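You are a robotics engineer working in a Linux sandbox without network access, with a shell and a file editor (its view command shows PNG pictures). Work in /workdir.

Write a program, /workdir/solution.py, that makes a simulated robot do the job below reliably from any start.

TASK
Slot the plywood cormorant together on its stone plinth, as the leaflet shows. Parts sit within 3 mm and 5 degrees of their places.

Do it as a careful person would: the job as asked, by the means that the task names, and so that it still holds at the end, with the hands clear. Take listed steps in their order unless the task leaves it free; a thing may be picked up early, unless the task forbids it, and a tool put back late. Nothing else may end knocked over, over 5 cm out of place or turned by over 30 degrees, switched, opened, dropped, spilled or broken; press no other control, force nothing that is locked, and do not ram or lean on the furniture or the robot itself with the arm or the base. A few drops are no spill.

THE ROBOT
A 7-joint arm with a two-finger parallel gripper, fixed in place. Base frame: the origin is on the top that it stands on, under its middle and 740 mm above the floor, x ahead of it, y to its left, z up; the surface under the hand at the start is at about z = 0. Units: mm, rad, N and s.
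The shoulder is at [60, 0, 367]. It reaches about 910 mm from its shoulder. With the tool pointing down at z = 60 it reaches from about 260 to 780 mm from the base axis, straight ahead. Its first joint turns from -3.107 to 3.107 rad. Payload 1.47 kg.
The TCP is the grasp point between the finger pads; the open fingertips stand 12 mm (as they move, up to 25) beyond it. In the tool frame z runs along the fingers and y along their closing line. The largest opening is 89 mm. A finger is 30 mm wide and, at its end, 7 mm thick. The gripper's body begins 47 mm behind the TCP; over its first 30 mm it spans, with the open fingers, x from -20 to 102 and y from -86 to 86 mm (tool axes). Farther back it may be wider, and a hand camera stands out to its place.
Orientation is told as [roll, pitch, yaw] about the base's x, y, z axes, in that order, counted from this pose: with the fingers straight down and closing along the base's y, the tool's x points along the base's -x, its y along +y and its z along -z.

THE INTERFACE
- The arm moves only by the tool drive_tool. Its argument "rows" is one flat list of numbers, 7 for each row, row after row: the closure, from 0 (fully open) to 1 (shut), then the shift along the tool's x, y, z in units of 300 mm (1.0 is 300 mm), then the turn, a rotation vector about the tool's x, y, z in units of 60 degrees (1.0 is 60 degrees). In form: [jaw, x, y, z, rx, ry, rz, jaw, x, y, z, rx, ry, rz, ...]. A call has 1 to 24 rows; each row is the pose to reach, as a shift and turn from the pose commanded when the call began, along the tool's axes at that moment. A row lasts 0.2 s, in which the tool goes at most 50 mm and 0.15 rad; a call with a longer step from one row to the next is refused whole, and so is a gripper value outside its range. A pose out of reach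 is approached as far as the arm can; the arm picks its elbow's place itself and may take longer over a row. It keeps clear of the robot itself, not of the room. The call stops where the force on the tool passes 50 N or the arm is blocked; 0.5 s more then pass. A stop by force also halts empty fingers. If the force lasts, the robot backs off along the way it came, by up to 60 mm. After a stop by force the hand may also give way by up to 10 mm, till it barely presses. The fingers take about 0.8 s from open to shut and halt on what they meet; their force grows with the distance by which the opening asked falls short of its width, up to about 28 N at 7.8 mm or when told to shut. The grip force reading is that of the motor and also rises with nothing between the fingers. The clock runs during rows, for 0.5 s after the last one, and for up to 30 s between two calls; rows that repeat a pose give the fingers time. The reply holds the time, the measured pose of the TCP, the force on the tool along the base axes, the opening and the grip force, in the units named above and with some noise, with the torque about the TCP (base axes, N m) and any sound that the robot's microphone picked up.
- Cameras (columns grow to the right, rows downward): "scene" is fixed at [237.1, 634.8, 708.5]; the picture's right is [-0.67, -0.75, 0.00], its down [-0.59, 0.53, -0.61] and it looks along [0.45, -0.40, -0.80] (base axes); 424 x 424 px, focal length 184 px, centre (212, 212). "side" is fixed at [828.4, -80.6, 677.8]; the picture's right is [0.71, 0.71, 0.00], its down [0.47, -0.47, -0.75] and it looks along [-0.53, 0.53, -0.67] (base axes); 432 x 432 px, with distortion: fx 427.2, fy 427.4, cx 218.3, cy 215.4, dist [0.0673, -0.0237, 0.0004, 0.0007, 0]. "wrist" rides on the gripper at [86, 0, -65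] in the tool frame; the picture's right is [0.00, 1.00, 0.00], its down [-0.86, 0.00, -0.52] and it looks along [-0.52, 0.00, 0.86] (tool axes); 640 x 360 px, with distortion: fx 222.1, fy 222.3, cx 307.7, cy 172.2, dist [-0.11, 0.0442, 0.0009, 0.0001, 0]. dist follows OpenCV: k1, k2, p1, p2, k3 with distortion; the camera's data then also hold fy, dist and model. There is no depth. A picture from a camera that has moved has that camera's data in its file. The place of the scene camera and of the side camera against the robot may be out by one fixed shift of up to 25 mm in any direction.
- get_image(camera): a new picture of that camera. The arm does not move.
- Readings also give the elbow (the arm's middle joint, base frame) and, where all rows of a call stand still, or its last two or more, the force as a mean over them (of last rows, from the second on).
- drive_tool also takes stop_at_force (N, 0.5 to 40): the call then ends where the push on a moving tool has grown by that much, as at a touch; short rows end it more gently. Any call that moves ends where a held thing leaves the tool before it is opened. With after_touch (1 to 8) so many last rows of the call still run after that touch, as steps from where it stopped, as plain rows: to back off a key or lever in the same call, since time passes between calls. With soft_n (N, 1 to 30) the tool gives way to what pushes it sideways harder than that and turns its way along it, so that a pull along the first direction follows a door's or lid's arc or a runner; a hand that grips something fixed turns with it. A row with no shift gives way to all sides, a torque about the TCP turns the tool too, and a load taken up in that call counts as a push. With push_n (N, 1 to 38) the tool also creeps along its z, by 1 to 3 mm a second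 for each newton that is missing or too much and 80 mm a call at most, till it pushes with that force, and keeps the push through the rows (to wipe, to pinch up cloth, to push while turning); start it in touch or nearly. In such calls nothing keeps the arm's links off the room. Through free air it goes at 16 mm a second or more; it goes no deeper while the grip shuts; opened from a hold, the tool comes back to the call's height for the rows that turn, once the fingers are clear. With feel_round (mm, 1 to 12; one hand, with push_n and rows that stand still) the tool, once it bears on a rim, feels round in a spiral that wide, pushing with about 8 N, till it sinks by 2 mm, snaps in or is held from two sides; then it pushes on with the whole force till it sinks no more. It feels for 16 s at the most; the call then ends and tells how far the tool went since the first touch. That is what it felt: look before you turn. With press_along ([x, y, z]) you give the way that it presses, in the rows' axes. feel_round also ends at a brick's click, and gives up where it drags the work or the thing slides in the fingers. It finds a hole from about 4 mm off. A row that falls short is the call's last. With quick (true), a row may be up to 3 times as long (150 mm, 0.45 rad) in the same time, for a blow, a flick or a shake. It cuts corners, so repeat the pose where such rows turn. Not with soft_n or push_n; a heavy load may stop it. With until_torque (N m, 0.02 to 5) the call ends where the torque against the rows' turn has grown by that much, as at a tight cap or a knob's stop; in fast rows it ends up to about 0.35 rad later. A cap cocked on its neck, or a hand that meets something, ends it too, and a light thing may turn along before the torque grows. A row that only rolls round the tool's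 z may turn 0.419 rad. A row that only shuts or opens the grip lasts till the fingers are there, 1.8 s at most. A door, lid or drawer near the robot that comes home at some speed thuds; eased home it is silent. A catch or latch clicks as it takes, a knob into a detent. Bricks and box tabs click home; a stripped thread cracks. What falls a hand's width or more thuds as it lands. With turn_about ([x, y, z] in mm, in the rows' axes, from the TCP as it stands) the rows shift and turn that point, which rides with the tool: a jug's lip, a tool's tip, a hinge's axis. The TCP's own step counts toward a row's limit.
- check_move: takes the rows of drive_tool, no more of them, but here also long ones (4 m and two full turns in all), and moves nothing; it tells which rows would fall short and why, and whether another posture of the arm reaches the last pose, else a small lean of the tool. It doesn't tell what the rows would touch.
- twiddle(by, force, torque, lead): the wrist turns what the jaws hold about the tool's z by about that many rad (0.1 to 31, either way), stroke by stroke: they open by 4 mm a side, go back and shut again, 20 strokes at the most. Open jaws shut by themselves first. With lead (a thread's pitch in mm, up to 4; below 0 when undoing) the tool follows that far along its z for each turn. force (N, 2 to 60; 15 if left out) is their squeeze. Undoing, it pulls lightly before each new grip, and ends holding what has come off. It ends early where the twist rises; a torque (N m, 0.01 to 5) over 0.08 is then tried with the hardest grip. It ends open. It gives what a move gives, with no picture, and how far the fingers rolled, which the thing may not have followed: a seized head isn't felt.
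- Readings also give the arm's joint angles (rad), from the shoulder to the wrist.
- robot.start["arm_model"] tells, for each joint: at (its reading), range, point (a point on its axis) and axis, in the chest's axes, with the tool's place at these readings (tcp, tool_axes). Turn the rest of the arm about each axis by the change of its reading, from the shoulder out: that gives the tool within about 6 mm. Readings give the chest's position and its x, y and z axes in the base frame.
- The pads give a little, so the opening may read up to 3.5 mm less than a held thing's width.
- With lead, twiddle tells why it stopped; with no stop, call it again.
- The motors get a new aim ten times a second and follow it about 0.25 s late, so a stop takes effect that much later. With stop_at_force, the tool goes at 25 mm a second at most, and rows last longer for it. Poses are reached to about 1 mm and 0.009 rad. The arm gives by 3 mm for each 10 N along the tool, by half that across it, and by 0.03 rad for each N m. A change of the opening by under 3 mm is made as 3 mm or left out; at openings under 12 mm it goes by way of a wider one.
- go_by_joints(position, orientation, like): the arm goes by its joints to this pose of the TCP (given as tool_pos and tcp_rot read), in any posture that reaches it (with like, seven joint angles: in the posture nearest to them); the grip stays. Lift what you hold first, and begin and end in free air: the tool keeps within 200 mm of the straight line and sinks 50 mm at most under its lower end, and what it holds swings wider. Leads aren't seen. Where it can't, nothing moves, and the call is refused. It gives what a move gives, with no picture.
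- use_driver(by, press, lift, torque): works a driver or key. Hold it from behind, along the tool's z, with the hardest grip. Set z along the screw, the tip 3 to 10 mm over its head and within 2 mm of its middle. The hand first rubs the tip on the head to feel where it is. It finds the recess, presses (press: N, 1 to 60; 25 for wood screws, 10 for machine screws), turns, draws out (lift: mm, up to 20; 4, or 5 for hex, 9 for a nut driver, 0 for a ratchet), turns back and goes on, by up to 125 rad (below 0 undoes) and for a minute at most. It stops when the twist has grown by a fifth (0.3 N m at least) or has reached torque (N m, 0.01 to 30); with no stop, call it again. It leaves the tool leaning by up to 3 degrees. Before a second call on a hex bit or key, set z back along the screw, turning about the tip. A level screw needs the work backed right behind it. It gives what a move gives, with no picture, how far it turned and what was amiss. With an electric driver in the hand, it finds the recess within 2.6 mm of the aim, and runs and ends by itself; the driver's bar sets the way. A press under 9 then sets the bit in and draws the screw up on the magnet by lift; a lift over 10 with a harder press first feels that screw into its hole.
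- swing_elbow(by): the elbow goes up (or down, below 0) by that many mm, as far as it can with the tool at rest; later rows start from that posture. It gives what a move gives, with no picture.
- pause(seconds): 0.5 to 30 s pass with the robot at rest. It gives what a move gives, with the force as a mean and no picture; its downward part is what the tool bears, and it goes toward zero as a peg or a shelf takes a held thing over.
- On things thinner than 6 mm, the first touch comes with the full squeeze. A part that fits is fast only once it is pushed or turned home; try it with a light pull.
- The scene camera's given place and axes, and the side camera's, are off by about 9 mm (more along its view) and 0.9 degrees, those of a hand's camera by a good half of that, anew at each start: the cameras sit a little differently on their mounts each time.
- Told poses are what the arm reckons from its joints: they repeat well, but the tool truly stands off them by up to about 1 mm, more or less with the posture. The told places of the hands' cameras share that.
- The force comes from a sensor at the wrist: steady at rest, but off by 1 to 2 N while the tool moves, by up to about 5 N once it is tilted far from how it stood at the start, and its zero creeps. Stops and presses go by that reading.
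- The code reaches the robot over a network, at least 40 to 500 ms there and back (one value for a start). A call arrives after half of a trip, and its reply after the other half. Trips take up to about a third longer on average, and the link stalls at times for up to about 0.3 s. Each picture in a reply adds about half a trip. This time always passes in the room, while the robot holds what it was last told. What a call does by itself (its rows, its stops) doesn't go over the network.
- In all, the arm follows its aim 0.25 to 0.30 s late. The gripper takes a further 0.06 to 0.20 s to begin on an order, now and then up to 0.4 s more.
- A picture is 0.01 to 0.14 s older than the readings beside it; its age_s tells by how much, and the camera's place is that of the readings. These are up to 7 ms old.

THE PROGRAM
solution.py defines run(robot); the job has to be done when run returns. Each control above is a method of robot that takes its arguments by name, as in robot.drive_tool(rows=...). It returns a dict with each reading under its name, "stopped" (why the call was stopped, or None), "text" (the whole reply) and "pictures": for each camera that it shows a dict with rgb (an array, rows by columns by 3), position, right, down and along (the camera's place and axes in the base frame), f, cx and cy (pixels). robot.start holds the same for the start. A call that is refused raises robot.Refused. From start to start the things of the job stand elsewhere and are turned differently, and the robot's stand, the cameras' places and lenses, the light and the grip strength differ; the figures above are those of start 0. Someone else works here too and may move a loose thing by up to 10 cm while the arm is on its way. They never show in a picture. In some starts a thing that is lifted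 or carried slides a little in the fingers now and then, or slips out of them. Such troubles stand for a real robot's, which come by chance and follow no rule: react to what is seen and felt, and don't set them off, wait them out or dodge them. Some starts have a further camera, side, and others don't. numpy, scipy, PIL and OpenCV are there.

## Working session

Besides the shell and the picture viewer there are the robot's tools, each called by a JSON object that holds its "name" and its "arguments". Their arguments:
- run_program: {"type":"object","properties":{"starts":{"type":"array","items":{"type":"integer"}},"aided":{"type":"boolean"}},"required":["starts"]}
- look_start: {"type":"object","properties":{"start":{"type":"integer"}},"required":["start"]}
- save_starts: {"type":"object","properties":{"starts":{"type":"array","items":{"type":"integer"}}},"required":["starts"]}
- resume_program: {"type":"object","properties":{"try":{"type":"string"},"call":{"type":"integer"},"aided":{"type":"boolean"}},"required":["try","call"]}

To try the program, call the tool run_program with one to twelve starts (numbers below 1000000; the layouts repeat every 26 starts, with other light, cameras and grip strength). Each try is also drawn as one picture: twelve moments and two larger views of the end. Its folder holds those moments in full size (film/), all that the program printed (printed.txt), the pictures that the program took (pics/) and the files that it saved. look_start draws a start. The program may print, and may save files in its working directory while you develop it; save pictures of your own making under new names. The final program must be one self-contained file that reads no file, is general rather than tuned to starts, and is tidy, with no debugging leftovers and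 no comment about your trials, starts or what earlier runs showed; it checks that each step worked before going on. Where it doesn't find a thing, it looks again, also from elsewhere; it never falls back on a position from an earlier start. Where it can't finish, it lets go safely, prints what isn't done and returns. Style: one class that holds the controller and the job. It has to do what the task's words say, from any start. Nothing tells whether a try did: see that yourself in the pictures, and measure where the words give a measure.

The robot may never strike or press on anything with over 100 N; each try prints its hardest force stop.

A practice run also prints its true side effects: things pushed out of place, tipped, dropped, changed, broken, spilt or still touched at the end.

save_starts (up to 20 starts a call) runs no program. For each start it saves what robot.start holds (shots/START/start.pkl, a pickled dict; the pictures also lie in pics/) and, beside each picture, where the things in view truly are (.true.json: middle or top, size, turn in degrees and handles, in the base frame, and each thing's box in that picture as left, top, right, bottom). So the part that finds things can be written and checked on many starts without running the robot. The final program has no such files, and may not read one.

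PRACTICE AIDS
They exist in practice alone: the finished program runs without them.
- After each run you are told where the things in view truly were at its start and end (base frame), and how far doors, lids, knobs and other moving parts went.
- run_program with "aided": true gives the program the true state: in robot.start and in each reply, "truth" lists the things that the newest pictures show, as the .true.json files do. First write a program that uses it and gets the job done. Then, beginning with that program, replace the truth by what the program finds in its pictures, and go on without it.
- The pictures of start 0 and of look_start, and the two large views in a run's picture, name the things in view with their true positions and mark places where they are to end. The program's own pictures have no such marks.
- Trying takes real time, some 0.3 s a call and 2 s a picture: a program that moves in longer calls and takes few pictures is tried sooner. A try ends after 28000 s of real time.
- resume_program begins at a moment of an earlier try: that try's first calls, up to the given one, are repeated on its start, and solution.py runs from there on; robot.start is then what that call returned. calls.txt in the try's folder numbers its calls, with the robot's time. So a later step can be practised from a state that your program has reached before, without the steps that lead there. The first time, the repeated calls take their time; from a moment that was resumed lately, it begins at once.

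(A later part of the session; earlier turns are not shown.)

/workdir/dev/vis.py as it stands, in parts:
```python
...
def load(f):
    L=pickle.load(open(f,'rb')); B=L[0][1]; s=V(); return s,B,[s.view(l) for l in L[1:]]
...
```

```bash
cd /workdir && cat dev/v1.py; echo; echo =========; cat dev/v2.py
```

```text
import numpy as np, cv2, pickle, itertools
from scipy.spatial.transform import Rotation
np.set_printoptions(precision=2,suppress=True,linewidth=200)
UP = np.array([0.0, 0.0, 1.0])
DOWN = np.diag([-1.0, 1.0, -1.0])
def turn(axis, deg): return Rotation.from_euler(axis, deg, degrees=True).as_matrix()
def frame(R=np.eye(3), p=(0, 0, 0)):
    T = np.eye(4); T[:3, :3] = R; T[:3, 3] = p; return T
def shifted(T, d): return frame(T[:3, :3], T[:3, 3] + d)
def carry(T, P): return np.asarray(P, float) @ T[:3, :3].T + T[:3, 3]
inv = np.linalg.inv
def wrap(a): return (a + np.pi) % (2 * np.pi) - np.pi
def cut(x, mouth_a, mouth_b, root): return [(x + 3.25, mouth_a), (x + 3.25, root), (x - 3.25, root), (x - 3.25, mouth_b)]
def rib(w, h, notched):
    arc = lambda a, b, n: [(w / 2 * np.cos(t), h / 2 * (1 + np.sin(t))) for t in np.linspace(a, b, n)]
    a0 = -np.arccos(6.5 / w)
    if notched:
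        a1, a2 = np.arccos(42.5 / w), np.arccos(29.5 / w)
        half = arc(a0, a1, 14) + [(21.25, h / 2 + 8), (14.75, h / 2 + 8)] + arc(a2, np.pi / 2, 4)
    else: half = arc(a0, np.pi / 2, 19)
    half = [(3.25, h / 2)] + half
    return half + [(-x, z) for x, z in half[-2::-1]]
def mirrored(half): return half + [(-x, z) for x, z in half[-2::-1]]
BODY=[(-30,0),(30,0),(30,25),(14,34),(14,51),(32,52.8),(45,55.2),(58,59.7),(70,66.2),(79,74),(85,83),(87,92),(86.5,104),(83.5,117),(79.5,129),(78.5,138),(82,144.5),(92,146.5),(110,148.5),(124,148.5),(130,147),(131.5,150),(127,155),(113,160),(96,165),(84,166.3),(74,163.5),(66,156),(60.5,145),(59,133),(62,121),(64,110),(63,102.5),(57,99)]+cut(45.7,98.5,100.5,78)+cut(19,103.5,104,78)+cut(-8,104.5,104.3,78)+cut(-35,102.3,101,78)+cut(-62,96,94.5,78)+cut(-91,90,89,78)+[(-106,86.5),(-116,83),(-122,77.5),(-119,72.5),(-108,69),(-85,65.3),(-60,60.3),(-38,54.5),(-14,51),(-14,34),(-30,25)]
WING=[(-30,0)]+cut(-17,0,0,14)[::-1]+cut(10,0,0,14)[::-1]+cut(37,0,0,14)[::-1]+[(50,0),(52,21),(46,46),(33,65),(10,79),(-24,90),(-52,92),(-39,81),(-52,76),(-37,66),(-48,60),(-33,51),(-43,43),(-29,36),(-34,28),(-30,22)]
crest=lambda c:[(c+25,24),(c+16,25),(c+8,29),(c,36),(c-8,29),(c-16,25)]
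WAVE=[(-75,0),(75,0)]+crest(50)+crest(0)+crest(-50)+[(-75,24)]
TAIL=mirrored([(3.25,17),(3.25,0),(13,0),(16,17),(27,38.5),(22,48),(15.5,52),(9,47.5),(0,49)])
SHAPE=dict(wave=WAVE,body=BODY,white=rib(46,43,0),yellow=rib(60,52,1),orange=rib(66,56,1),red=rib(60,50,1),brown=rib(42,37,0),tail=TAIL,wing1=WING,wing2=WING)
SHAPE={k:np.array(v,float) for k,v in SHAPE.items()}
SLOT=dict(white=45.7,yellow=19,orange=-8,red=-35,brown=-62,tail=-91)
def solid(outline, step=3.0):
    lo=outline.min(0); m=np.zeros((np.ptp(outline,axis=0)+2).astype(int)[::-1],np.uint8)
    cv2.fillPoly(m,[np.round(outline-lo).astype(np.int32)],1)
    z,x=np.nonzero(m[::3,::3]); P=np.vstack([np.c_[x,z]*3+lo,outline])
    return np.vstack([np.c_[P[:,0],np.full(len(P),y),P[:,1]] for y in (-3,3)])
SOLID={k:solid(v) for k,v in SHAPE.items()}
def tip(w): return 12+np.sqrt(55**2-(w/2-9)**2)-42.04
def hand_boxes(w):
    t=tip(w); h=w/2
    return np.array([(-20,20,0,45,-77,-47),(-38,38,0,55,-260,-77),(-62,-35,0,22,-140,-88),(68,118,0,22,-105,-55),(35,90,0,10,-150,-85),
        (-15,15,h,h+7,t-22,t),(-15,15,h,h+12,t-48,t-22),(-16,16,h,h+20,t-70,t-42),(-12,12,h,h+42,t-100,t-52)],float)
class Job:
    def __init__(s,robot):
        s.robot=robot; s.now=robot.start; s.aim=s.tool(); s.jaw=0.; s.log=[]
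    def tool(s): return frame(Rotation.from_euler('xyz',s.now['tcp_rot']).as_matrix()@DOWN,s.now['tool_pos'])
    def send(s,poses,**kw):
        rows=[]
        for T in poses:
            D=inv(s.aim)@T
            rows+=[s.jaw,*(D[:3,3]/300),*(Rotation.from_matrix(D[:3,:3]).as_rotvec()/(np.pi/3))]
        s.now=s.robot.drive_tool(rows=[float(x) for x in rows],**kw)
        if s.now['stopped']: s.aim=s.tool(); return False
        s.aim=poses[-1]; return True
    def blend(s,A,B,f):
        r=Rotation.from_matrix(B[:3,:3]@A[:3,:3].T).as_rotvec()
        return frame(Rotation.from_rotvec(r*f).as_matrix()@A[:3,:3],A[:3,3]+f*(B[:3,3]-A[:3,3]))
    def split(s,T):
        M=T[:3,:3]@DOWN; yaw=np.arctan2(M[1,0]-M[0,1],M[0,0]+M[1,1])
        return yaw,Rotation.from_matrix(turn('z',-np.degrees(yaw))@M).as_rotvec()
    def wrist(s,T):
        p=T[:3,3]-247*T[:3,2]-[60,0,367]; n=p-(p@T[:3,2])*T[:3,2]
        return p-76*n/np.linalg.norm(n)
    def roll(s,T):
        p=T[:3,3]-247*T[:3,2]-[60,0,367]; n=T[:3,:3].T@p
        return np.arctan2(n[1],-n[0])-np.pi
    def path(s,A,B,step=45,choose=False):
        ya,ta=s.split(A); yb,tb=s.split(B); dy=wrap(yb-ya)
        if choose:
            guess=s.now['joint angles'][6]+wrap(s.roll(B)-s.roll(A)+dy)-dy
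            dy-=2*np.pi*np.round((wrap(s.roll(B))-guess)/(2*np.pi))
        n=int(max(1,np.ceil(np.linalg.norm(B[:3,3]-A[:3,3])/step),np.ceil(np.hypot(dy,np.linalg.norm(tb-ta))/.13)))
        return [frame(turn('z',np.degrees(ya+f*dy))@Rotation.from_rotvec(ta+f*(tb-ta)).as_matrix()@DOWN,A[:3,3]+f*(B[:3,3]-A[:3,3])) for f in np.arange(1,n+1)/n]
    def follow(s,poses,**kw):
        poses=poses+[poses[-1]]
        while poses:
            n=len(poses) if len(poses)<=23 else 22
            if not s.send(poses[:n],**kw): print('STOP',s.now['stopped']); return False
            poses=poses[n:]
        if np.linalg.norm(s.now['ft_force'])<2.5: s.aim=s.blend(s.aim,s.tool(),.3)
        return True
    def move(s,T,step=45,**kw): return s.follow(s.path(s.aim,T,step),**kw)
    def travel(s,T,z):
        z=max(z,T[2,3]); A=shifted(s.aim,UP*max(0,z-s.aim[2,3])); B=shifted(T,UP*(z-T[2,3]))
        ok=s.follow(s.path(s.aim,A)+s.path(A,B,choose=True)+s.path(B,T))
        e=np.linalg.norm(s.tool()[:3,3]-T[:3,3])
        if e>3: print('SHORT',e,s.now['joint angles']); s.aim=s.tool()
        return ok
    def settle(s,T):
        for _ in range(3):
            s.move(T)
            if np.linalg.norm((s.tool()-T)[:2,3])<.45: break
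    def grip(s,w):
        s.jaw=float(np.clip(1-w/89,0,1)); s.send([s.aim])
    def shot(s,tag,cam='wrist'):
        d=s.robot.get_image(camera=cam); s.log.append((tag,d.get('truth'),{k:v for k,v in s.now.items() if k not in('pictures','truth')},dict(d['pictures'][cam]))); return d
    def clearance(s,T,w,P):
        q=carry(inv(T),P); q=q[np.linalg.norm(q-[20,0,-80],axis=1)<190]; q[:,1]=abs(q[:,1]); b=hand_boxes(w)
        c=np.array([[x,y*g,z] for k in b for x in k[:2] for y in k[2:4] for z in k[4:] for g in (1,-1)])
        d=np.maximum(b[None,:,0::2]-q[:,None],q[:,None]-b[None,:,1::2])
        d=np.linalg.norm(np.maximum(d,0),axis=2)+np.minimum(d.max(2),0)
        return min(d.min(initial=50),carry(T,c)[:,2].min()-s.floor)
    def grasps(s,n):
        if n in SLOT and n!='tail':
            h=SHAPE[n][0,1]
            for side,lean in itertools.product((0,180),(10,16,22,28,34)):
                R=turn('y',lean)@turn('z',side)@DOWN; a=np.radians(lean)
                z=max(h-4,13.5+15*np.sin(a))
                p=np.array([5.5+15*np.cos(a),0,z])-R[:,2]*tip(6)
                for m in (0,180):
                    yield frame(turn('z',m))@frame(R,p),6,16,.1*abs(lean-14)+3*(side>0)
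        else:
            x,z,deep=dict(wave=(0,28,6),body=(5,92,12),wing=(-8,68,12),tail=(0,42,8))[n[:4]]
            for side,lean in itertools.product((0,180),(0,-8,8,-16,16,-24,24)):
                R=turn('y',lean)@turn('z',side)@DOWN
                yield frame(R,np.array([x,0,z])+R[:,2]*(deep-tip(6)-12*abs(np.sin(np.radians(lean)))*(n in('wave','tail')))),6,16,.1*abs(lean)+4*(side>0 and n!='tail')
    def goal(s,n):
        if n=='wave': return s.plinth@frame(p=(0,-35.5,-10))
        if n=='body': return s.plinth@frame(p=(0,6.5,-18))
        B=s.place['body']
        if n in SLOT: return B@frame(turn('z',-90),(SLOT[n],0,78-SHAPE[n][0,1]))
        return B@frame(p=(-18,18 if n=='wing1' else -18,72))
    def plan(s,n):
        P=np.vstack([carry(T,SOLID[k]) for k,T in s.place.items() if k!=n]+[carry(s.plinth,np.mgrid[-100:101:5,-51:52:5.1,0:1].reshape(3,-1).T)])
        best=None
        for G,w,wo,cost in s.grasps(n):
            for flip in ((0,180) if n in SLOT else (0,)):
                F=frame(turn('z',flip)); A=s.place[n]@G; B=s.goal(n)@F@G
                reach=max(np.linalg.norm(s.wrist(shifted(T,UP*h))) for T in (A,B) for h in (0,60)); j7=max(abs(wrap(s.roll(T))) for T in (A,B))
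                if reach>642 or j7>2.95: continue
                c=cost+.05*max(0,reach-610)+4*max(0,j7-2.6)+.5*abs(wrap(s.roll(A))-wrap(s.roll(B)))
                if best and c>best[0]: continue
                gap=min(s.clearance(shifted(T,UP*h),wo,P) for T in (A,B) for h in (0,15,30,50,80))
                c+=2*max(0,8-gap)
                if not best or c<best[0]: best=(c,G,F,w,wo,gap,reach,j7)
        print('plan',n,'cost %.1f gap %.1f reach %.0f j7 %.2f'%(best[0],*best[5:]),best[1][:3,2],best[1][:3,0])
        return best[1:5]
    def state(s,tag,n=None):
        print('  ',tag,'t',s.now['t'],s.now['tool_pos'],'F',s.now['ft_force'],'M',s.now['wrist_torque'],'w',s.now['width'],s.now['finger_force'],'J7',s.now['joint angles'][6],(s.now['stopped'] or '')[:40], s.now.get('sound',''))
    def inhand(s,tag,n,G,shot=False):
        d=s.shot(n+'_'+tag) if shot else s.now
        o=SHAPE[n]; m=(o.min(0)+o.max(0))/2; T=s.tool()@inv(G); c=carry(T,[m[0],0,m[1]])
        ts=[t for t in d.get('truth',[]) if 'size' in t and t['name'].split()[-1] in('section','rib','fan','wing','wave')]
        if not ts: print('   no truth'); return 0
        t=min(ts,key=lambda t:np.linalg.norm(t['centre']-c)+3*abs(t['size'][0]-np.ptp(o[:,0])))
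        print('  ',n,tag,'off',T[:3,:3].T@(t['centre']-c),'yaw',round((t['yaw']-np.degrees(np.arctan2(T[1,0],T[0,0]))+90)%180-90,1),'tilt',t['tilt'],t['size'],'w',s.now['width'])
        return np.linalg.norm(t['centre']-c)
    def look(s,tag,tgt,dist,R):
        al=R@np.array([-.39,0,.92]); s.travel(frame(R,tgt-dist*al-R@[86,0,-65]),s.high); s.shot(tag)
    def run(s):
        tr=s.robot.start['truth']; wv=[t for t in tr if t['name']=='plywood wave'][0]
        R=turn('z',wv['yaw']); B=frame(R,np.array([*wv['centre'][:2],12])-R@[240,-110,0]); s.floor=12; s.high=300
        if abs(wv['yaw']-135)<1: B[:2,3]=np.array([502.05,-35.36])
        s.plinth=B@frame(p=(0,-36.5,30))
        s.place={k:B@frame(p=(x,y,0)) for k,(x,y) in dict(wave=(240,-110),body=(90,115),white=(-300,-110),yellow=(-195,40),orange=(-300,-35),red=(-195,-35),brown=(-195,-110),tail=(-300,40),wing1=(242,40),wing2=(232,-35)).items()}
        s.travel(shifted(s.aim,UP*max(0,340-s.aim[2,3])),340)
        for yaw in sorted((0,90,180,270),key=lambda y:wrap(s.roll(frame(R@turn('z',y)@DOWN,s.plinth[:3,3]+UP*200)))):
            Rt=R@turn('z',yaw)@DOWN
            if abs(wrap(s.roll(frame(Rt,s.plinth[:3,3]+UP*200))))<2.85: s.look('cal%d'%yaw,s.plinth[:3,3],260,Rt); s.high=230
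        for n in SHAPE:
            G,F,w,wo=s.plan(n); A=s.place[n]@G
            s.jaw=1-wo/89
            s.travel(shifted(A,UP*75),230); s.shot(n+'_above')
            s.settle(shifted(A,UP*35)); s.move(A,8,stop_at_force=8); pass
            s.grip(0); s.send([s.aim]*2); s.state('grip'); G=inv(s.place[n])@s.tool(); s.inhand('grip',n,G,1)
            s.move(shifted(A,UP*40),10); s.inhand('lift',n,G)
            goal=s.goal(n)@F; D=goal@G; up=dict(wave=16,body=24,tail=34).get(n,SHAPE[n][0,1]+32 if n in SLOT else 40)
            s.travel(shifted(D,UP*up),max(D[2,3]+up,200+G[2,3]+(10 if n!='body' else -60))); s.settle(shifted(D,UP*up)); s.state('hover')
            e=s.inhand('hover',n,G,1)
            if e>15: print('LOST'); s.shot(n+'_scene','scene'); break
            for k in range(3):
                end=shifted(s.aim,UP*(D[2,3]-2-s.aim[2,3]))
                s.send(s.path(s.aim,end,3)[:24],stop_at_force=12+2*k); s.state('insert %.1f'%(s.tool()[2,3]-D[2,3]))
                if s.tool()[2,3]-D[2,3]<1.5: break
            s.inhand('seat',n,G)
            s.grip(wo); s.inhand('open',n,G); s.place[n]=goal
            s.move(shifted(s.aim,UP*70),15); s.shot(n+'_after')
        s.travel(frame(R@DOWN,s.plinth[:3,3]+UP*260),260); s.shot('end'); s.shot('end_side','side')
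def run(robot):
    j=Job(robot)
    try: j.run()
    finally: pickle.dump(j.log,open('log.pkl','wb'))

=========
import numpy as np, cv2, pickle, itertools
from scipy.spatial.transform import Rotation
np.set_printoptions(precision=2,suppress=True,linewidth=200)
UP = np.array([0.0, 0.0, 1.0])
DOWN = np.diag([-1.0, 1.0, -1.0])
def turn(axis, deg): return Rotation.from_euler(axis, deg, degrees=True).as_matrix()
def frame(R=np.eye(3), p=(0, 0, 0)):
    T = np.eye(4); T[:3, :3] = R; T[:3, 3] = p; return T
def shifted(T, d): return frame(T[:3, :3], T[:3, 3] + d)
def carry(T, P): return np.asarray(P, float) @ T[:3, :3].T + T[:3, 3]
inv = np.linalg.inv
def wrap(a): return (a + np.pi) % (2 * np.pi) - np.pi
def cut(x, mouth_a, mouth_b, root): return [(x + 3.25, mouth_a), (x + 3.25, root), (x - 3.25, root), (x - 3.25, mouth_b)]
def rib(w, h, notched):
    arc = lambda a, b, n: [(w / 2 * np.cos(t), h / 2 * (1 + np.sin(t))) for t in np.linspace(a, b, n)]
    a0 = -np.arccos(6.5 / w)
    if notched:
        a1, a2 = np.arccos(42.5 / w), np.arccos(29.5 / w)
        half = arc(a0, a1, 14) + [(21.25, h / 2 + 8), (14.75, h / 2 + 8)] + arc(a2, np.pi / 2, 4)
    else: half = arc(a0, np.pi / 2, 19)
    half = [(3.25, h / 2)] + half
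    return half + [(-x, z) for x, z in half[-2::-1]]
def mirrored(half): return half + [(-x, z) for x, z in half[-2::-1]]
BODY=[(-30,0),(30,0),(30,25),(14,34),(14,51),(32,52.8),(45,55.2),(58,59.7),(70,66.2),(79,74),(85,83),(87,92),(86.5,104),(83.5,117),(79.5,129),(78.5,138),(82,144.5),(92,146.5),(110,148.5),(124,148.5),(130,147),(131.5,150),(127,155),(113,160),(96,165),(84,166.3),(74,163.5),(66,156),(60.5,145),(59,133),(62,121),(64,110),(63,102.5),(57,99)]+cut(46,98.5,100.5,80)+cut(19,103.5,104,80)+cut(-8,104.5,104.3,80)+cut(-35,102.3,101,80)+cut(-62,96,94.5,80)+cut(-92,90,89,80)+[(-106,86.5),(-116,83),(-122,77.5),(-119,72.5),(-108,69),(-85,65.3),(-60,60.3),(-38,54.5),(-14,51),(-14,34),(-30,25)]
WING=[(-30,0)]+cut(-17,0,0,14)[::-1]+cut(10,0,0,14)[::-1]+cut(37,0,0,14)[::-1]+[(50,0),(52,21),(46,46),(33,65),(10,79),(-24,90),(-52,92),(-39,81),(-52,76),(-37,66),(-48,60),(-33,51),(-43,43),(-29,36),(-34,28),(-30,22)]
crest=lambda c:[(c+25,24),(c+16,25),(c+8,29),(c,36),(c-8,29),(c-16,25)]
WAVE=[(-75,0),(75,0)]+crest(50)+crest(0)+crest(-50)+[(-75,24)]
TAIL=mirrored([(3.25,17),(3.25,0),(13,0),(16,17),(27,38.5),(22,48),(15.5,52),(9,47.5),(0,49)])
SHAPE=dict(wave=WAVE,body=BODY,white=rib(46,43,0),yellow=rib(60,52,1),orange=rib(66,56,1),red=rib(60,50,1),brown=rib(42,37,0),tail=TAIL,wing1=WING,wing2=WING)
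SHAPE={k:np.array(v,float) for k,v in SHAPE.items()}
SLOT=dict(white=46,yellow=19,orange=-8,red=-35,brown=-62,tail=-92)
def solid(outline, step=3.0):
    lo=outline.min(0); m=np.zeros((np.ptp(outline,axis=0)+2).astype(int)[::-1],np.uint8)
    cv2.fillPoly(m,[np.round(outline-lo).astype(np.int32)],1)
    z,x=np.nonzero(m[::3,::3]); P=np.vstack([np.c_[x,z]*3+lo,outline])
    return np.vstack([np.c_[P[:,0],np.full(len(P),y),P[:,1]] for y in (-3,3)])
SOLID={k:solid(v) for k,v in SHAPE.items()}
def tip(w): return 12+np.sqrt(55**2-(w/2-9)**2)-42.04
def hand_boxes(w):
    t=tip(w); h=w/2
    return np.array([(-20,20,0,45,-77,-47),(-38,38,0,55,-260,-77),(-62,-35,0,22,-140,-88),(68,118,0,22,-105,-55),(35,90,0,10,-150,-85),
        (-15,15,h,h+7,t-22,t),(-15,15,h,h+12,t-48,t-22),(-16,16,h,h+20,t-70,t-42),(-12,12,h,h+42,t-100,t-52)],float)
class Job:
    def __init__(s,robot):
        s.robot=robot; s.now=robot.start; s.aim=s.tool(); s.jaw=0.; s.log=[]
    def tool(s): return frame(Rotation.from_euler('xyz',s.now['tcp_rot']).as_matrix()@DOWN,s.now['tool_pos'])
    def send(s,poses,**kw):
        rows=[]
        for T in poses:
            D=inv(s.aim)@T
            rows+=[s.jaw,*(D[:3,3]/300),*(Rotation.from_matrix(D[:3,:3]).as_rotvec()/(np.pi/3))]
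        s.now=s.robot.drive_tool(rows=[float(x) for x in rows],**kw)
        if s.now['stopped']: s.aim=s.tool(); return False
        s.aim=poses[-1]; return True
    def blend(s,A,B,f):
        r=Rotation.from_matrix(B[:3,:3]@A[:3,:3].T).as_rotvec()
        return frame(Rotation.from_rotvec(r*f).as_matrix()@A[:3,:3],A[:3,3]+f*(B[:3,3]-A[:3,3]))
    def split(s,T):
        M=T[:3,:3]@DOWN; yaw=np.arctan2(M[1,0]-M[0,1],M[0,0]+M[1,1])
        return yaw,Rotation.from_matrix(turn('z',-np.degrees(yaw))@M).as_rotvec()
    def wrist(s,T):
        p=T[:3,3]-247*T[:3,2]-[60,0,367]; n=p-(p@T[:3,2])*T[:3,2]
        return p-76*n/np.linalg.norm(n)
    def roll(s,T):
        p=T[:3,3]-247*T[:3,2]-[60,0,367]; n=T[:3,:3].T@p
        return np.arctan2(n[1],-n[0])-np.pi
    def path(s,A,B,step=45,choose=False):
        ya,ta=s.split(A); yb,tb=s.split(B); dy=wrap(yb-ya)
        if choose:
            guess=s.now['joint angles'][6]+wrap(s.roll(B)-s.roll(A)+dy)-dy
            dy-=2*np.pi*np.round((wrap(s.roll(B))-guess)/(2*np.pi))
        n=int(max(1,np.ceil(np.linalg.norm(B[:3,3]-A[:3,3])/step),np.ceil(np.hypot(dy,np.linalg.norm(tb-ta))/.13)))
        return [frame(turn('z',np.degrees(ya+f*dy))@Rotation.from_rotvec(ta+f*(tb-ta)).as_matrix()@DOWN,A[:3,3]+f*(B[:3,3]-A[:3,3])) for f in np.arange(1,n+1)/n]
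    def follow(s,poses,**kw):
        poses=poses+[poses[-1]]
        while poses:
            n=len(poses) if len(poses)<=23 else 22
            if not s.send(poses[:n],**kw): print('STOP',s.now['stopped']); return False
            poses=poses[n:]
        if np.linalg.norm(s.now['ft_force'])<2.5: s.aim=s.blend(s.aim,s.tool(),.3)
        return True
    def move(s,T,step=45,**kw): return s.follow(s.path(s.aim,T,step),**kw)
    def travel(s,T,z):
        z=max(z,T[2,3]); A=shifted(s.aim,UP*max(0,z-s.aim[2,3])); B=shifted(T,UP*(z-T[2,3]))
        ok=s.follow(s.path(s.aim,A)+s.path(A,B,choose=True)+s.path(B,T))
        e=np.linalg.norm(s.tool()[:3,3]-T[:3,3])
        if e>3: print('SHORT',e,s.now['joint angles']); s.aim=s.tool()
        return ok
    def settle(s,T):
        for _ in range(3):
            s.move(T)
            if np.linalg.norm((s.tool()-T)[:2,3])<.45: break
    def grip(s,w):
        s.jaw=float(np.clip(1-w/89,0,1)); s.send([s.aim])
    def shot(s,tag,cam='wrist'):
        d=s.robot.get_image(camera=cam); s.log.append((tag,d.get('truth'),{k:v for k,v in s.now.items() if k not in('pictures','truth')},dict(d['pictures'][cam]))); return d
    def clearance(s,T,w,P):
        q=carry(inv(T),P); q=q[np.linalg.norm(q-[20,0,-80],axis=1)<190]; q[:,1]=abs(q[:,1]); b=hand_boxes(w)
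        c=np.array([[x,y*g,z] for k in b for x in k[:2] for y in k[2:4] for z in k[4:] for g in (1,-1)])
        d=np.maximum(b[None,:,0::2]-q[:,None],q[:,None]-b[None,:,1::2])
        d=np.linalg.norm(np.maximum(d,0),axis=2)+np.minimum(d.max(2),0)
        return min(d.min(initial=50),carry(T,c)[:,2].min()-s.floor)
    def grasps(s,n):
        top=SHAPE[n][:,1].max()
        x,z,deep=dict(wave=(0,28,8),body=(5,92,14),wing=(-8,68,14),tail=(0,48,16)).get(n[:4],(0,top,15))
        for side,lean in itertools.product((0,180),(0,-8,8,-16,16,-24,24)):
            R=turn('y',lean)@turn('z',side)@DOWN
            yield frame(R,np.array([x,0,z-deep+15*abs(np.sin(np.radians(lean)))])-R[:,2]*tip(6)),6,16,.2*abs(lean)+4*(side>0 and n not in SLOT)
    def goal(s,n):
        if n=='wave': return s.plinth@frame(p=(0,-35.5,-10))
        if n=='body': return s.plinth@frame(p=(0,6.5,-18))
        B=s.plinth@frame(p=(0,6.5,-18))
        if n in SLOT: return B@frame(turn('z',-90),(SLOT[n],0,(80-SHAPE[n][0,1]) if n!='tail' else 62))
        return B@frame(p=(-18,18 if n=='wing1' else -18,72))
    def plan(s,n):
        P=np.vstack([carry(T,SOLID[k]) for k,T in s.place.items() if k!=n]+[carry(s.plinth,np.mgrid[-100:101:5,-51:52:5.1,0:1].reshape(3,-1).T)])
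        best=None
        for G,w,wo,cost in s.grasps(n):
            for flip in ((0,180) if n in SLOT else (0,)):
                F=frame(turn('z',flip)); A=s.place[n]@G; B=s.goal(n)@F@G
                if n in SLOT:
                    back=dict(white=101,yellow=104.5,orange=104.5,red=103,brown=97,tail=91)[n]+24
                    low=min(carry(B,[[x,0,tip(6)] for x in (-15,15)])[:,2]); B=shifted(B,UP*max(0,back+2.5-low))
                reach=max(np.linalg.norm(s.wrist(shifted(T,UP*h))) for T in (A,B) for h in (0,60)); j7=max(abs(wrap(s.roll(T))) for T in (A,B))
                if reach>642 or j7>2.95: continue
                c=cost+.05*max(0,reach-610)+4*max(0,j7-2.6)+.5*abs(wrap(s.roll(A))-wrap(s.roll(B)))
                if best and c>best[0]: continue
                gap=min(s.clearance(shifted(T,UP*h),wo,P) for T in (A,B) for h in (5,15,30,50,80))
                c+=2*max(0,6-gap)
                if not best or c<best[0]: best=(c,G,F,w,wo,B[2,3]-(s.goal(n)@F@G)[2,3],gap,reach,j7)
        print(n,'cost %.1f rel %.1f gap %.1f reach %.0f j7 %.2f'%(best[0],*best[5:]),best[1][2,2].round(2),end=' | ')
        return best[1:6]
    def truth(s,n,c):
        o=SHAPE[n]
        ts=[t for t in s.now.get('truth',[]) if 'size' in t and t['name'].split()[-1] in('section','rib','fan','wing','wave')]
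        return min(ts,key=lambda t:np.linalg.norm(t['centre']-c)+300*abs(t['size'][0]-round(np.ptp(o[:,0])))*(n!='body')+300*abs(t['size'][2]-round(np.ptp(o[:,1]))))
    def off(s,n,T):
        o=SHAPE[n]; m=(o.min(0)+o.max(0))/2; c=carry(T,[m[0],0,m[1]]); t=s.truth(n,c)
        return T[:3,:3].T@(t['centre']-c),t
    def inhand(s,tag,n,G,lim=1.5):
        d,t=s.off(n,s.tool()@inv(G))
        if np.abs(d).max()>lim or t['tilt']>1: print(tag,d.round(1),t['tilt'],t['centre'] if np.abs(d).max()>15 else '','t',s.now['t'],end=' | ')
        return np.linalg.norm(d)
    def watch(s,skip):
        cur=[(t['name'],t['size'],np.array(t['centre']),t['yaw']) for t in s.now.get('truth',[]) if 'size' in t and 'centre' in t]
        for a in cur:
            old=[b for b in s.last if b[:2]==a[:2]]
            if old and min(np.linalg.norm(a[2]-b[2]) for b in old)>3 and not (skip and abs(a[1][2]-np.ptp(SHAPE[skip][:,1]))<.9): print('MOVED',a,old,'t',s.now['t'])
        s.last=cur
    def run(s):
        tr=s.robot.start['truth']; wv=[t for t in tr if t['name']=='plywood wave'][0]
        R=turn('z',wv['yaw']); B=frame(R,np.array([*wv['centre'][:2],12])-R@[240,-110,0]); s.floor=12; s.high=300
        if abs(wv['yaw']-135)<1: B[:2,3]=np.array([502.05,-35.36])
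        s.plinth=B@frame(p=(0,-36.5,30)); s.last=[]; s.watch(None); print(len(s.last),'things')
        s.place={k:B@frame(p=(x,y,0)) for k,(x,y) in dict(wave=(240,-110),body=(90,115),white=(-300,-110),yellow=(-195,40),orange=(-300,-35),red=(-195,-35),brown=(-195,-110),tail=(-300,40),wing1=(242,40),wing2=(232,-35)).items()}
        s.travel(shifted(s.aim,UP*max(0,340-s.aim[2,3])),340)
        s.travel(frame(s.aim[:3,:3],s.plinth[:3,3]+UP*260),340); s.watch(None)
        for n in SHAPE:
            G,F,w,wo,rel=s.plan(n); A=s.place[n]@G
            s.jaw=1-wo/89
            s.travel(shifted(A,UP*35),230); s.watch(None)
            s.settle(shifted(A,UP*35)); s.move(A,8,stop_at_force=8)
            s.grip(0); s.send([s.aim]*2); G=inv(s.place[n])@s.tool(); s.inhand('grip',n,G)
            s.move(shifted(A,UP*40),10); s.inhand('lift',n,G)
            goal=s.goal(n)@F; D=goal@G; up=dict(wave=16,body=24,tail=34).get(n,SHAPE[n][0,1]+32 if n in SLOT else 40)
            ok=s.travel(shifted(D,UP*up),max(D[2,3]+up,200+G[2,3]+(10 if n!='body' else -60)))
            if ok: s.settle(shifted(D,UP*up))
            e=s.inhand('hover',n,G); s.watch(n)
            if e>15:
                print('LOST'); s.shot(n+'_scene','scene'); s.place.pop(n)
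                if n=='body': break
                continue
            for k in range(2):
                end=shifted(s.aim,UP*(D[2,3]+(rel or -2)-s.aim[2,3]))
                s.send(s.path(s.aim,end,3)[:24],stop_at_force=5+2*k); left=s.tool()[2,3]-D[2,3]-rel
                if left<1.5: break
                print('jam %.1f'%left,s.now['ft_force'],end=' | ')
            s.inhand('seat',n,G)
            s.grip(wo); s.place[n]=goal
            s.move(shifted(s.aim,UP*70),15); d,t=s.off(n,goal); print('final',d.round(1),t['tilt']); s.watch(n)
def run(robot):
    j=Job(robot)
    try: j.run()
    finally: pickle.dump(j.log,open('log.pkl','wb'))
```

```bash
cd /workdir && cat dev/t3.py dev/t4.py dev/t6.py; ls runs; ls runs/009_start1; ls start0/pics
```

```text
from off import *
cal={}
for f in RUNS:
    L=pickle.load(open(f,'rb')); B=L[0][1]; s=O(); t0=time.time(); views=[s.view(l) for l in L[1:]]; t1=time.time()
    P=s.spot_plinth(views[0]); t2=time.time(); T=B@shift([0,-36.5,0])
    if P is None: print(f,'none'); continue
    s.poses['plinth']=P; s.balance_white(views[0]); c=[v for v in views if v.tag[:3] in('cal','kit','ove')]
    p,sup=s.fit(['plinth'],c,[10,10,3,0,0,5],(10,6,3,1.5),[6,6,6,1,1,1]); s.poses.update(p); t3=time.time()
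    print(f[14:26],six(inv(T)@P).round(),s.white,six(inv(T)@p['plinth']),s.mount,round(sup,2),'t %.1f %.1f %.1f'%(t1-t0,t2-t1,t3-t2))
    cal[f]=(s.mount,s.white,p['plinth'])
pickle.dump(cal,open('cal.pkl','wb'))
from off import *
cal=pickle.load(open('cal.pkl','rb'))
for f in RUNS:
    L=pickle.load(open(f,'rb')); s=O(); s.mount,s.white,P=cal[f]; s.ground=P[2,3]; s.poses['plinth']=P; B=P@shift([0,36.5,0])
    views=[s.view(l) for l in L[1:]]; c=[v for v in views if v.tag[:3] in('cal','kit','ove')]; t0=time.time(); out=[]
    bd=s.spot_board(c); out.append(str(six(inv(B)@bd)[[0,1,5]].round())); area=plan_grid(bd,*BOARD[:2],4)
    for n in PARTS:
        r=s.search(n,c,area,True)
        if not r: out.append(n+' none'); continue
        s.poses[n]=r[0][1]; p,sup=s.fit([n],c,[5,5,0,0,0,5]); s.poses.update(p)
        e=min((six(inv(B@shift([*RACK[k],0])@turn(Z,a))@p[n]) for k in RACK if k[:4]==n[:4] for a in (0,180) if a==0 or n in RIB_SLOTS),key=norm)
        out.append('%s %.2f %.2f %.0f'%(n[:3],r[0][0],sup,norm(e[:2])))
    out.append('%.0f'%norm(s.poses['wing1'][:3,3]-s.poses['wing2'][:3,3]))
    print(f[18:26],'%.0fs'%(time.time()-t0),' | '.join(out))
from off import *
import collections
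cal=pickle.load(open('cal.pkl','rb')); R=collections.defaultdict(list)
for f in RUNS:
    L=pickle.load(open(f,'rb')); s=O(); s.mount,s.white,P=cal[f]; s.ground=P[2,3]; s.poses['plinth']=P; B=P@shift([0,36.5,0])
    for n in PARTS: s.poses[n]=B@shift([*RACK[n],0])
    for l in L[2:]:
        v=s.view(l)
        for n in PARTS:
            T=s.poses[n]
            if norm(s.camera(v)[:3,3]-T[:3,3])>330: continue
            p,m,nr,_=s.edges(n,s.poses,v,3)
            if len(p)<3: continue
            a=s.project(apply(T,p),v); J=np.stack([((s.project(apply(T,p+d),v)-a)*nr).sum(1) for d in (X,Z)],1)
            R[n.rstrip('12')].append(np.c_[p[:,::2],J,((m-a)*nr).sum(1)])
for n,D in R.items():
    D=np.vstack(D); C=SOLIDS[n if n!='wing' else 'wing1'].corners[:,::2]; N=len(C); S=np.roll(C,-1,0)-C
    t=np.clip(np.einsum('nkj,kj->nk',D[:,None,:2]-C,S)/(S*S).sum(1),0,1); d=norm(D[:,None,:2]-C-t[...,None]*S,axis=2); k=d.argmin(1); t=t[np.arange(len(k)),k]
    A=np.zeros((len(D),N,2)); i=np.arange(len(D)); A[i,k]=(1-t)[:,None]*D[:,2:4]; A[i,(k+1)%N]+=t[:,None]*D[:,2:4]; A=A.reshape(len(D),-1); w=np.ones(len(D))
    for _ in range(6):
        x=np.linalg.solve(A.T@(A*w[:,None])+2*np.eye(2*N),A.T@(w*D[:,4])); r=D[:,4]-A@x; w=1/(1+(r/.5)**2)
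    x=x.reshape(N,2); print(n,len(D),'med',np.median(abs(D[:,4])).round(2),np.median(abs(r)).round(2),'mean',np.median(D[:,4]).round(2),' '.join('(%.4g,%.4g%s)'%(*c.round(1),':%+.1f,%+.1f'%tuple(e)) for c,e in zip(C,x) if norm(e)>.55))
002_start1
004_start2
005_start2
006_start2
007_start2
008_start0
009_start1
009_start10
009_start4
009_start7
010_start1
010_start10
010_start7
011_start3
011_start8
012_start0
012_start11
012_start15
012_start17
012_start21
012_start5
012_start6
012_start9
calls.txt
film
film.png
log.pkl
pics
printed.txt
solution.py
000_scene.json
000_scene.png
000_side.json
000_side.png
000_wrist.json
000_wrist.png
```

View /workdir/start0/pics/000_side.png

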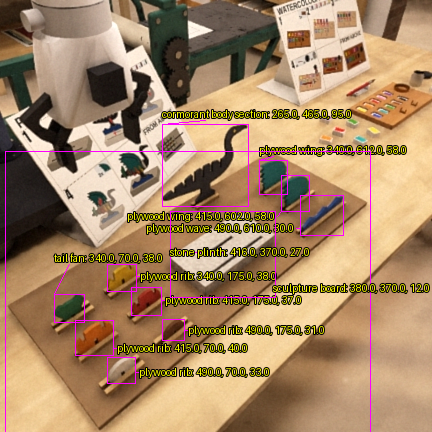

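```bash
cd /workdir && python - <<'E'
import pickle,numpy as np
d=pickle.load(open('shots/0/start.pkl','rb')); print(d['arm_model']['range']); print([k for k in d])
L=pickle.load(open('runs/009_start1/log.pkl','rb'))
for t in L[-2][1]: print(t)
E
cat runs/009_start1/calls.txt | tail -3; nproc
```

```text
[[-3.05433, 3.05433], [-2.02458, 2.05949], [-3.05433, 3.05433], [-0.05236, 3.15905], [-3.05433, 3.05433], [-1.65806, 3.10669], [-3.05433, 3.05433]]
['stopped', 'text', 't', 'tool_pos', 'tcp_rot', 'ft_force', 'wrist_torque', 'width', 'finger_force', 'joint angles', 'elbow', 'chest position', 'chest axes', 'pictures', 'arm_model']
{'name': 'cormorant body section', 'centre': [325.0, 410.0, 107.0], 'size': [253.0, 6.0, 166.0], 'yaw': -180.0, 'tilt': 0, 'foot_top_z': [24.0, 191.0]}
{'name': 'plywood rib', 'centre': [392.0, 410.0, 104.0], 'size': [42.0, 6.0, 37.0], 'yaw': 89.0, 'tilt': 0, 'foot_top_z': [85.0, 122.0]}
{'name': 'plywood rib', 'centre': [365.0, 410.0, 104.0], 'size': [60.0, 6.0, 50.0], 'yaw': -90.0, 'tilt': 1, 'foot_top_z': [79.0, 129.0]}
{'name': 'plywood rib', 'centre': [338.0, 410.0, 104.0], 'size': [66.0, 6.0, 56.0], 'yaw': -90.0, 'tilt': 1, 'foot_top_z': [76.0, 132.0]}
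{'name': 'plywood rib', 'centre': [311.0, 410.0, 104.0], 'size': [60.0, 6.0, 52.0], 'yaw': -90.0, 'tilt': 0, 'foot_top_z': [78.0, 130.0]}
{'name': 'plywood rib', 'centre': [284.0, 410.0, 104.0], 'size': [46.0, 6.0, 43.0], 'yaw': -90.0, 'tilt': 0, 'foot_top_z': [82.0, 125.0]}
{'name': 'tail fan', 'centre': [422.0, 410.0, 112.0], 'size': [54.0, 6.0, 52.0], 'yaw': -90.0, 'tilt': 0, 'foot_top_z': [86.0, 138.0]}
{'name': 'plywood wing', 'centre': [350.0, 431.0, 155.0], 'size': [104.0, 6.0, 92.0], 'yaw': -180.0, 'tilt': 3, 'foot_top_z': [107.0, 204.0]}
{'name': 'plywood wing', 'centre': [348.0, 392.0, 142.0], 'size': [104.0, 6.0, 92.0], 'yaw': 180.0, 'tilt': 1, 'foot_top_z': [96.0, 189.0]}
{'name': 'plywood wave', 'centre': [330.0, 452.0, 50.0], 'size': [150.0, 6.0, 36.0], 'yaw': -180.0, 'tilt': 0, 'foot_top_z': [32.0, 68.0]}
{'name': 'stone plinth', 'centre': [330.0, 417.0, 27.0], 'size': [200.0, 103.0, 30.0], 'yaw': -180.0, 'tilt': 0, 'foot_top_z': [12.0, 42.0]}
{'name': 'sculpture board', 'centre': [330.0, 380.0, 12.0], 'size': [740.0, 300.0, 23.0], 'yaw': 180.0, 'tilt': 0, 'foot_top_z': [0.0, 23.0]}
{'name': 'cormorant leaflet', 'centre': [392.0, 39.0, 133.0], 'size': [420.0, 193.0, 265.0], 'yaw': -161.0, 'tilt': 0, 'foot_top_z': [0.0, 265.0]}
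195 319.7 s drive_tool
196 319.9 s get_image
197 320.1 s get_image
2
```

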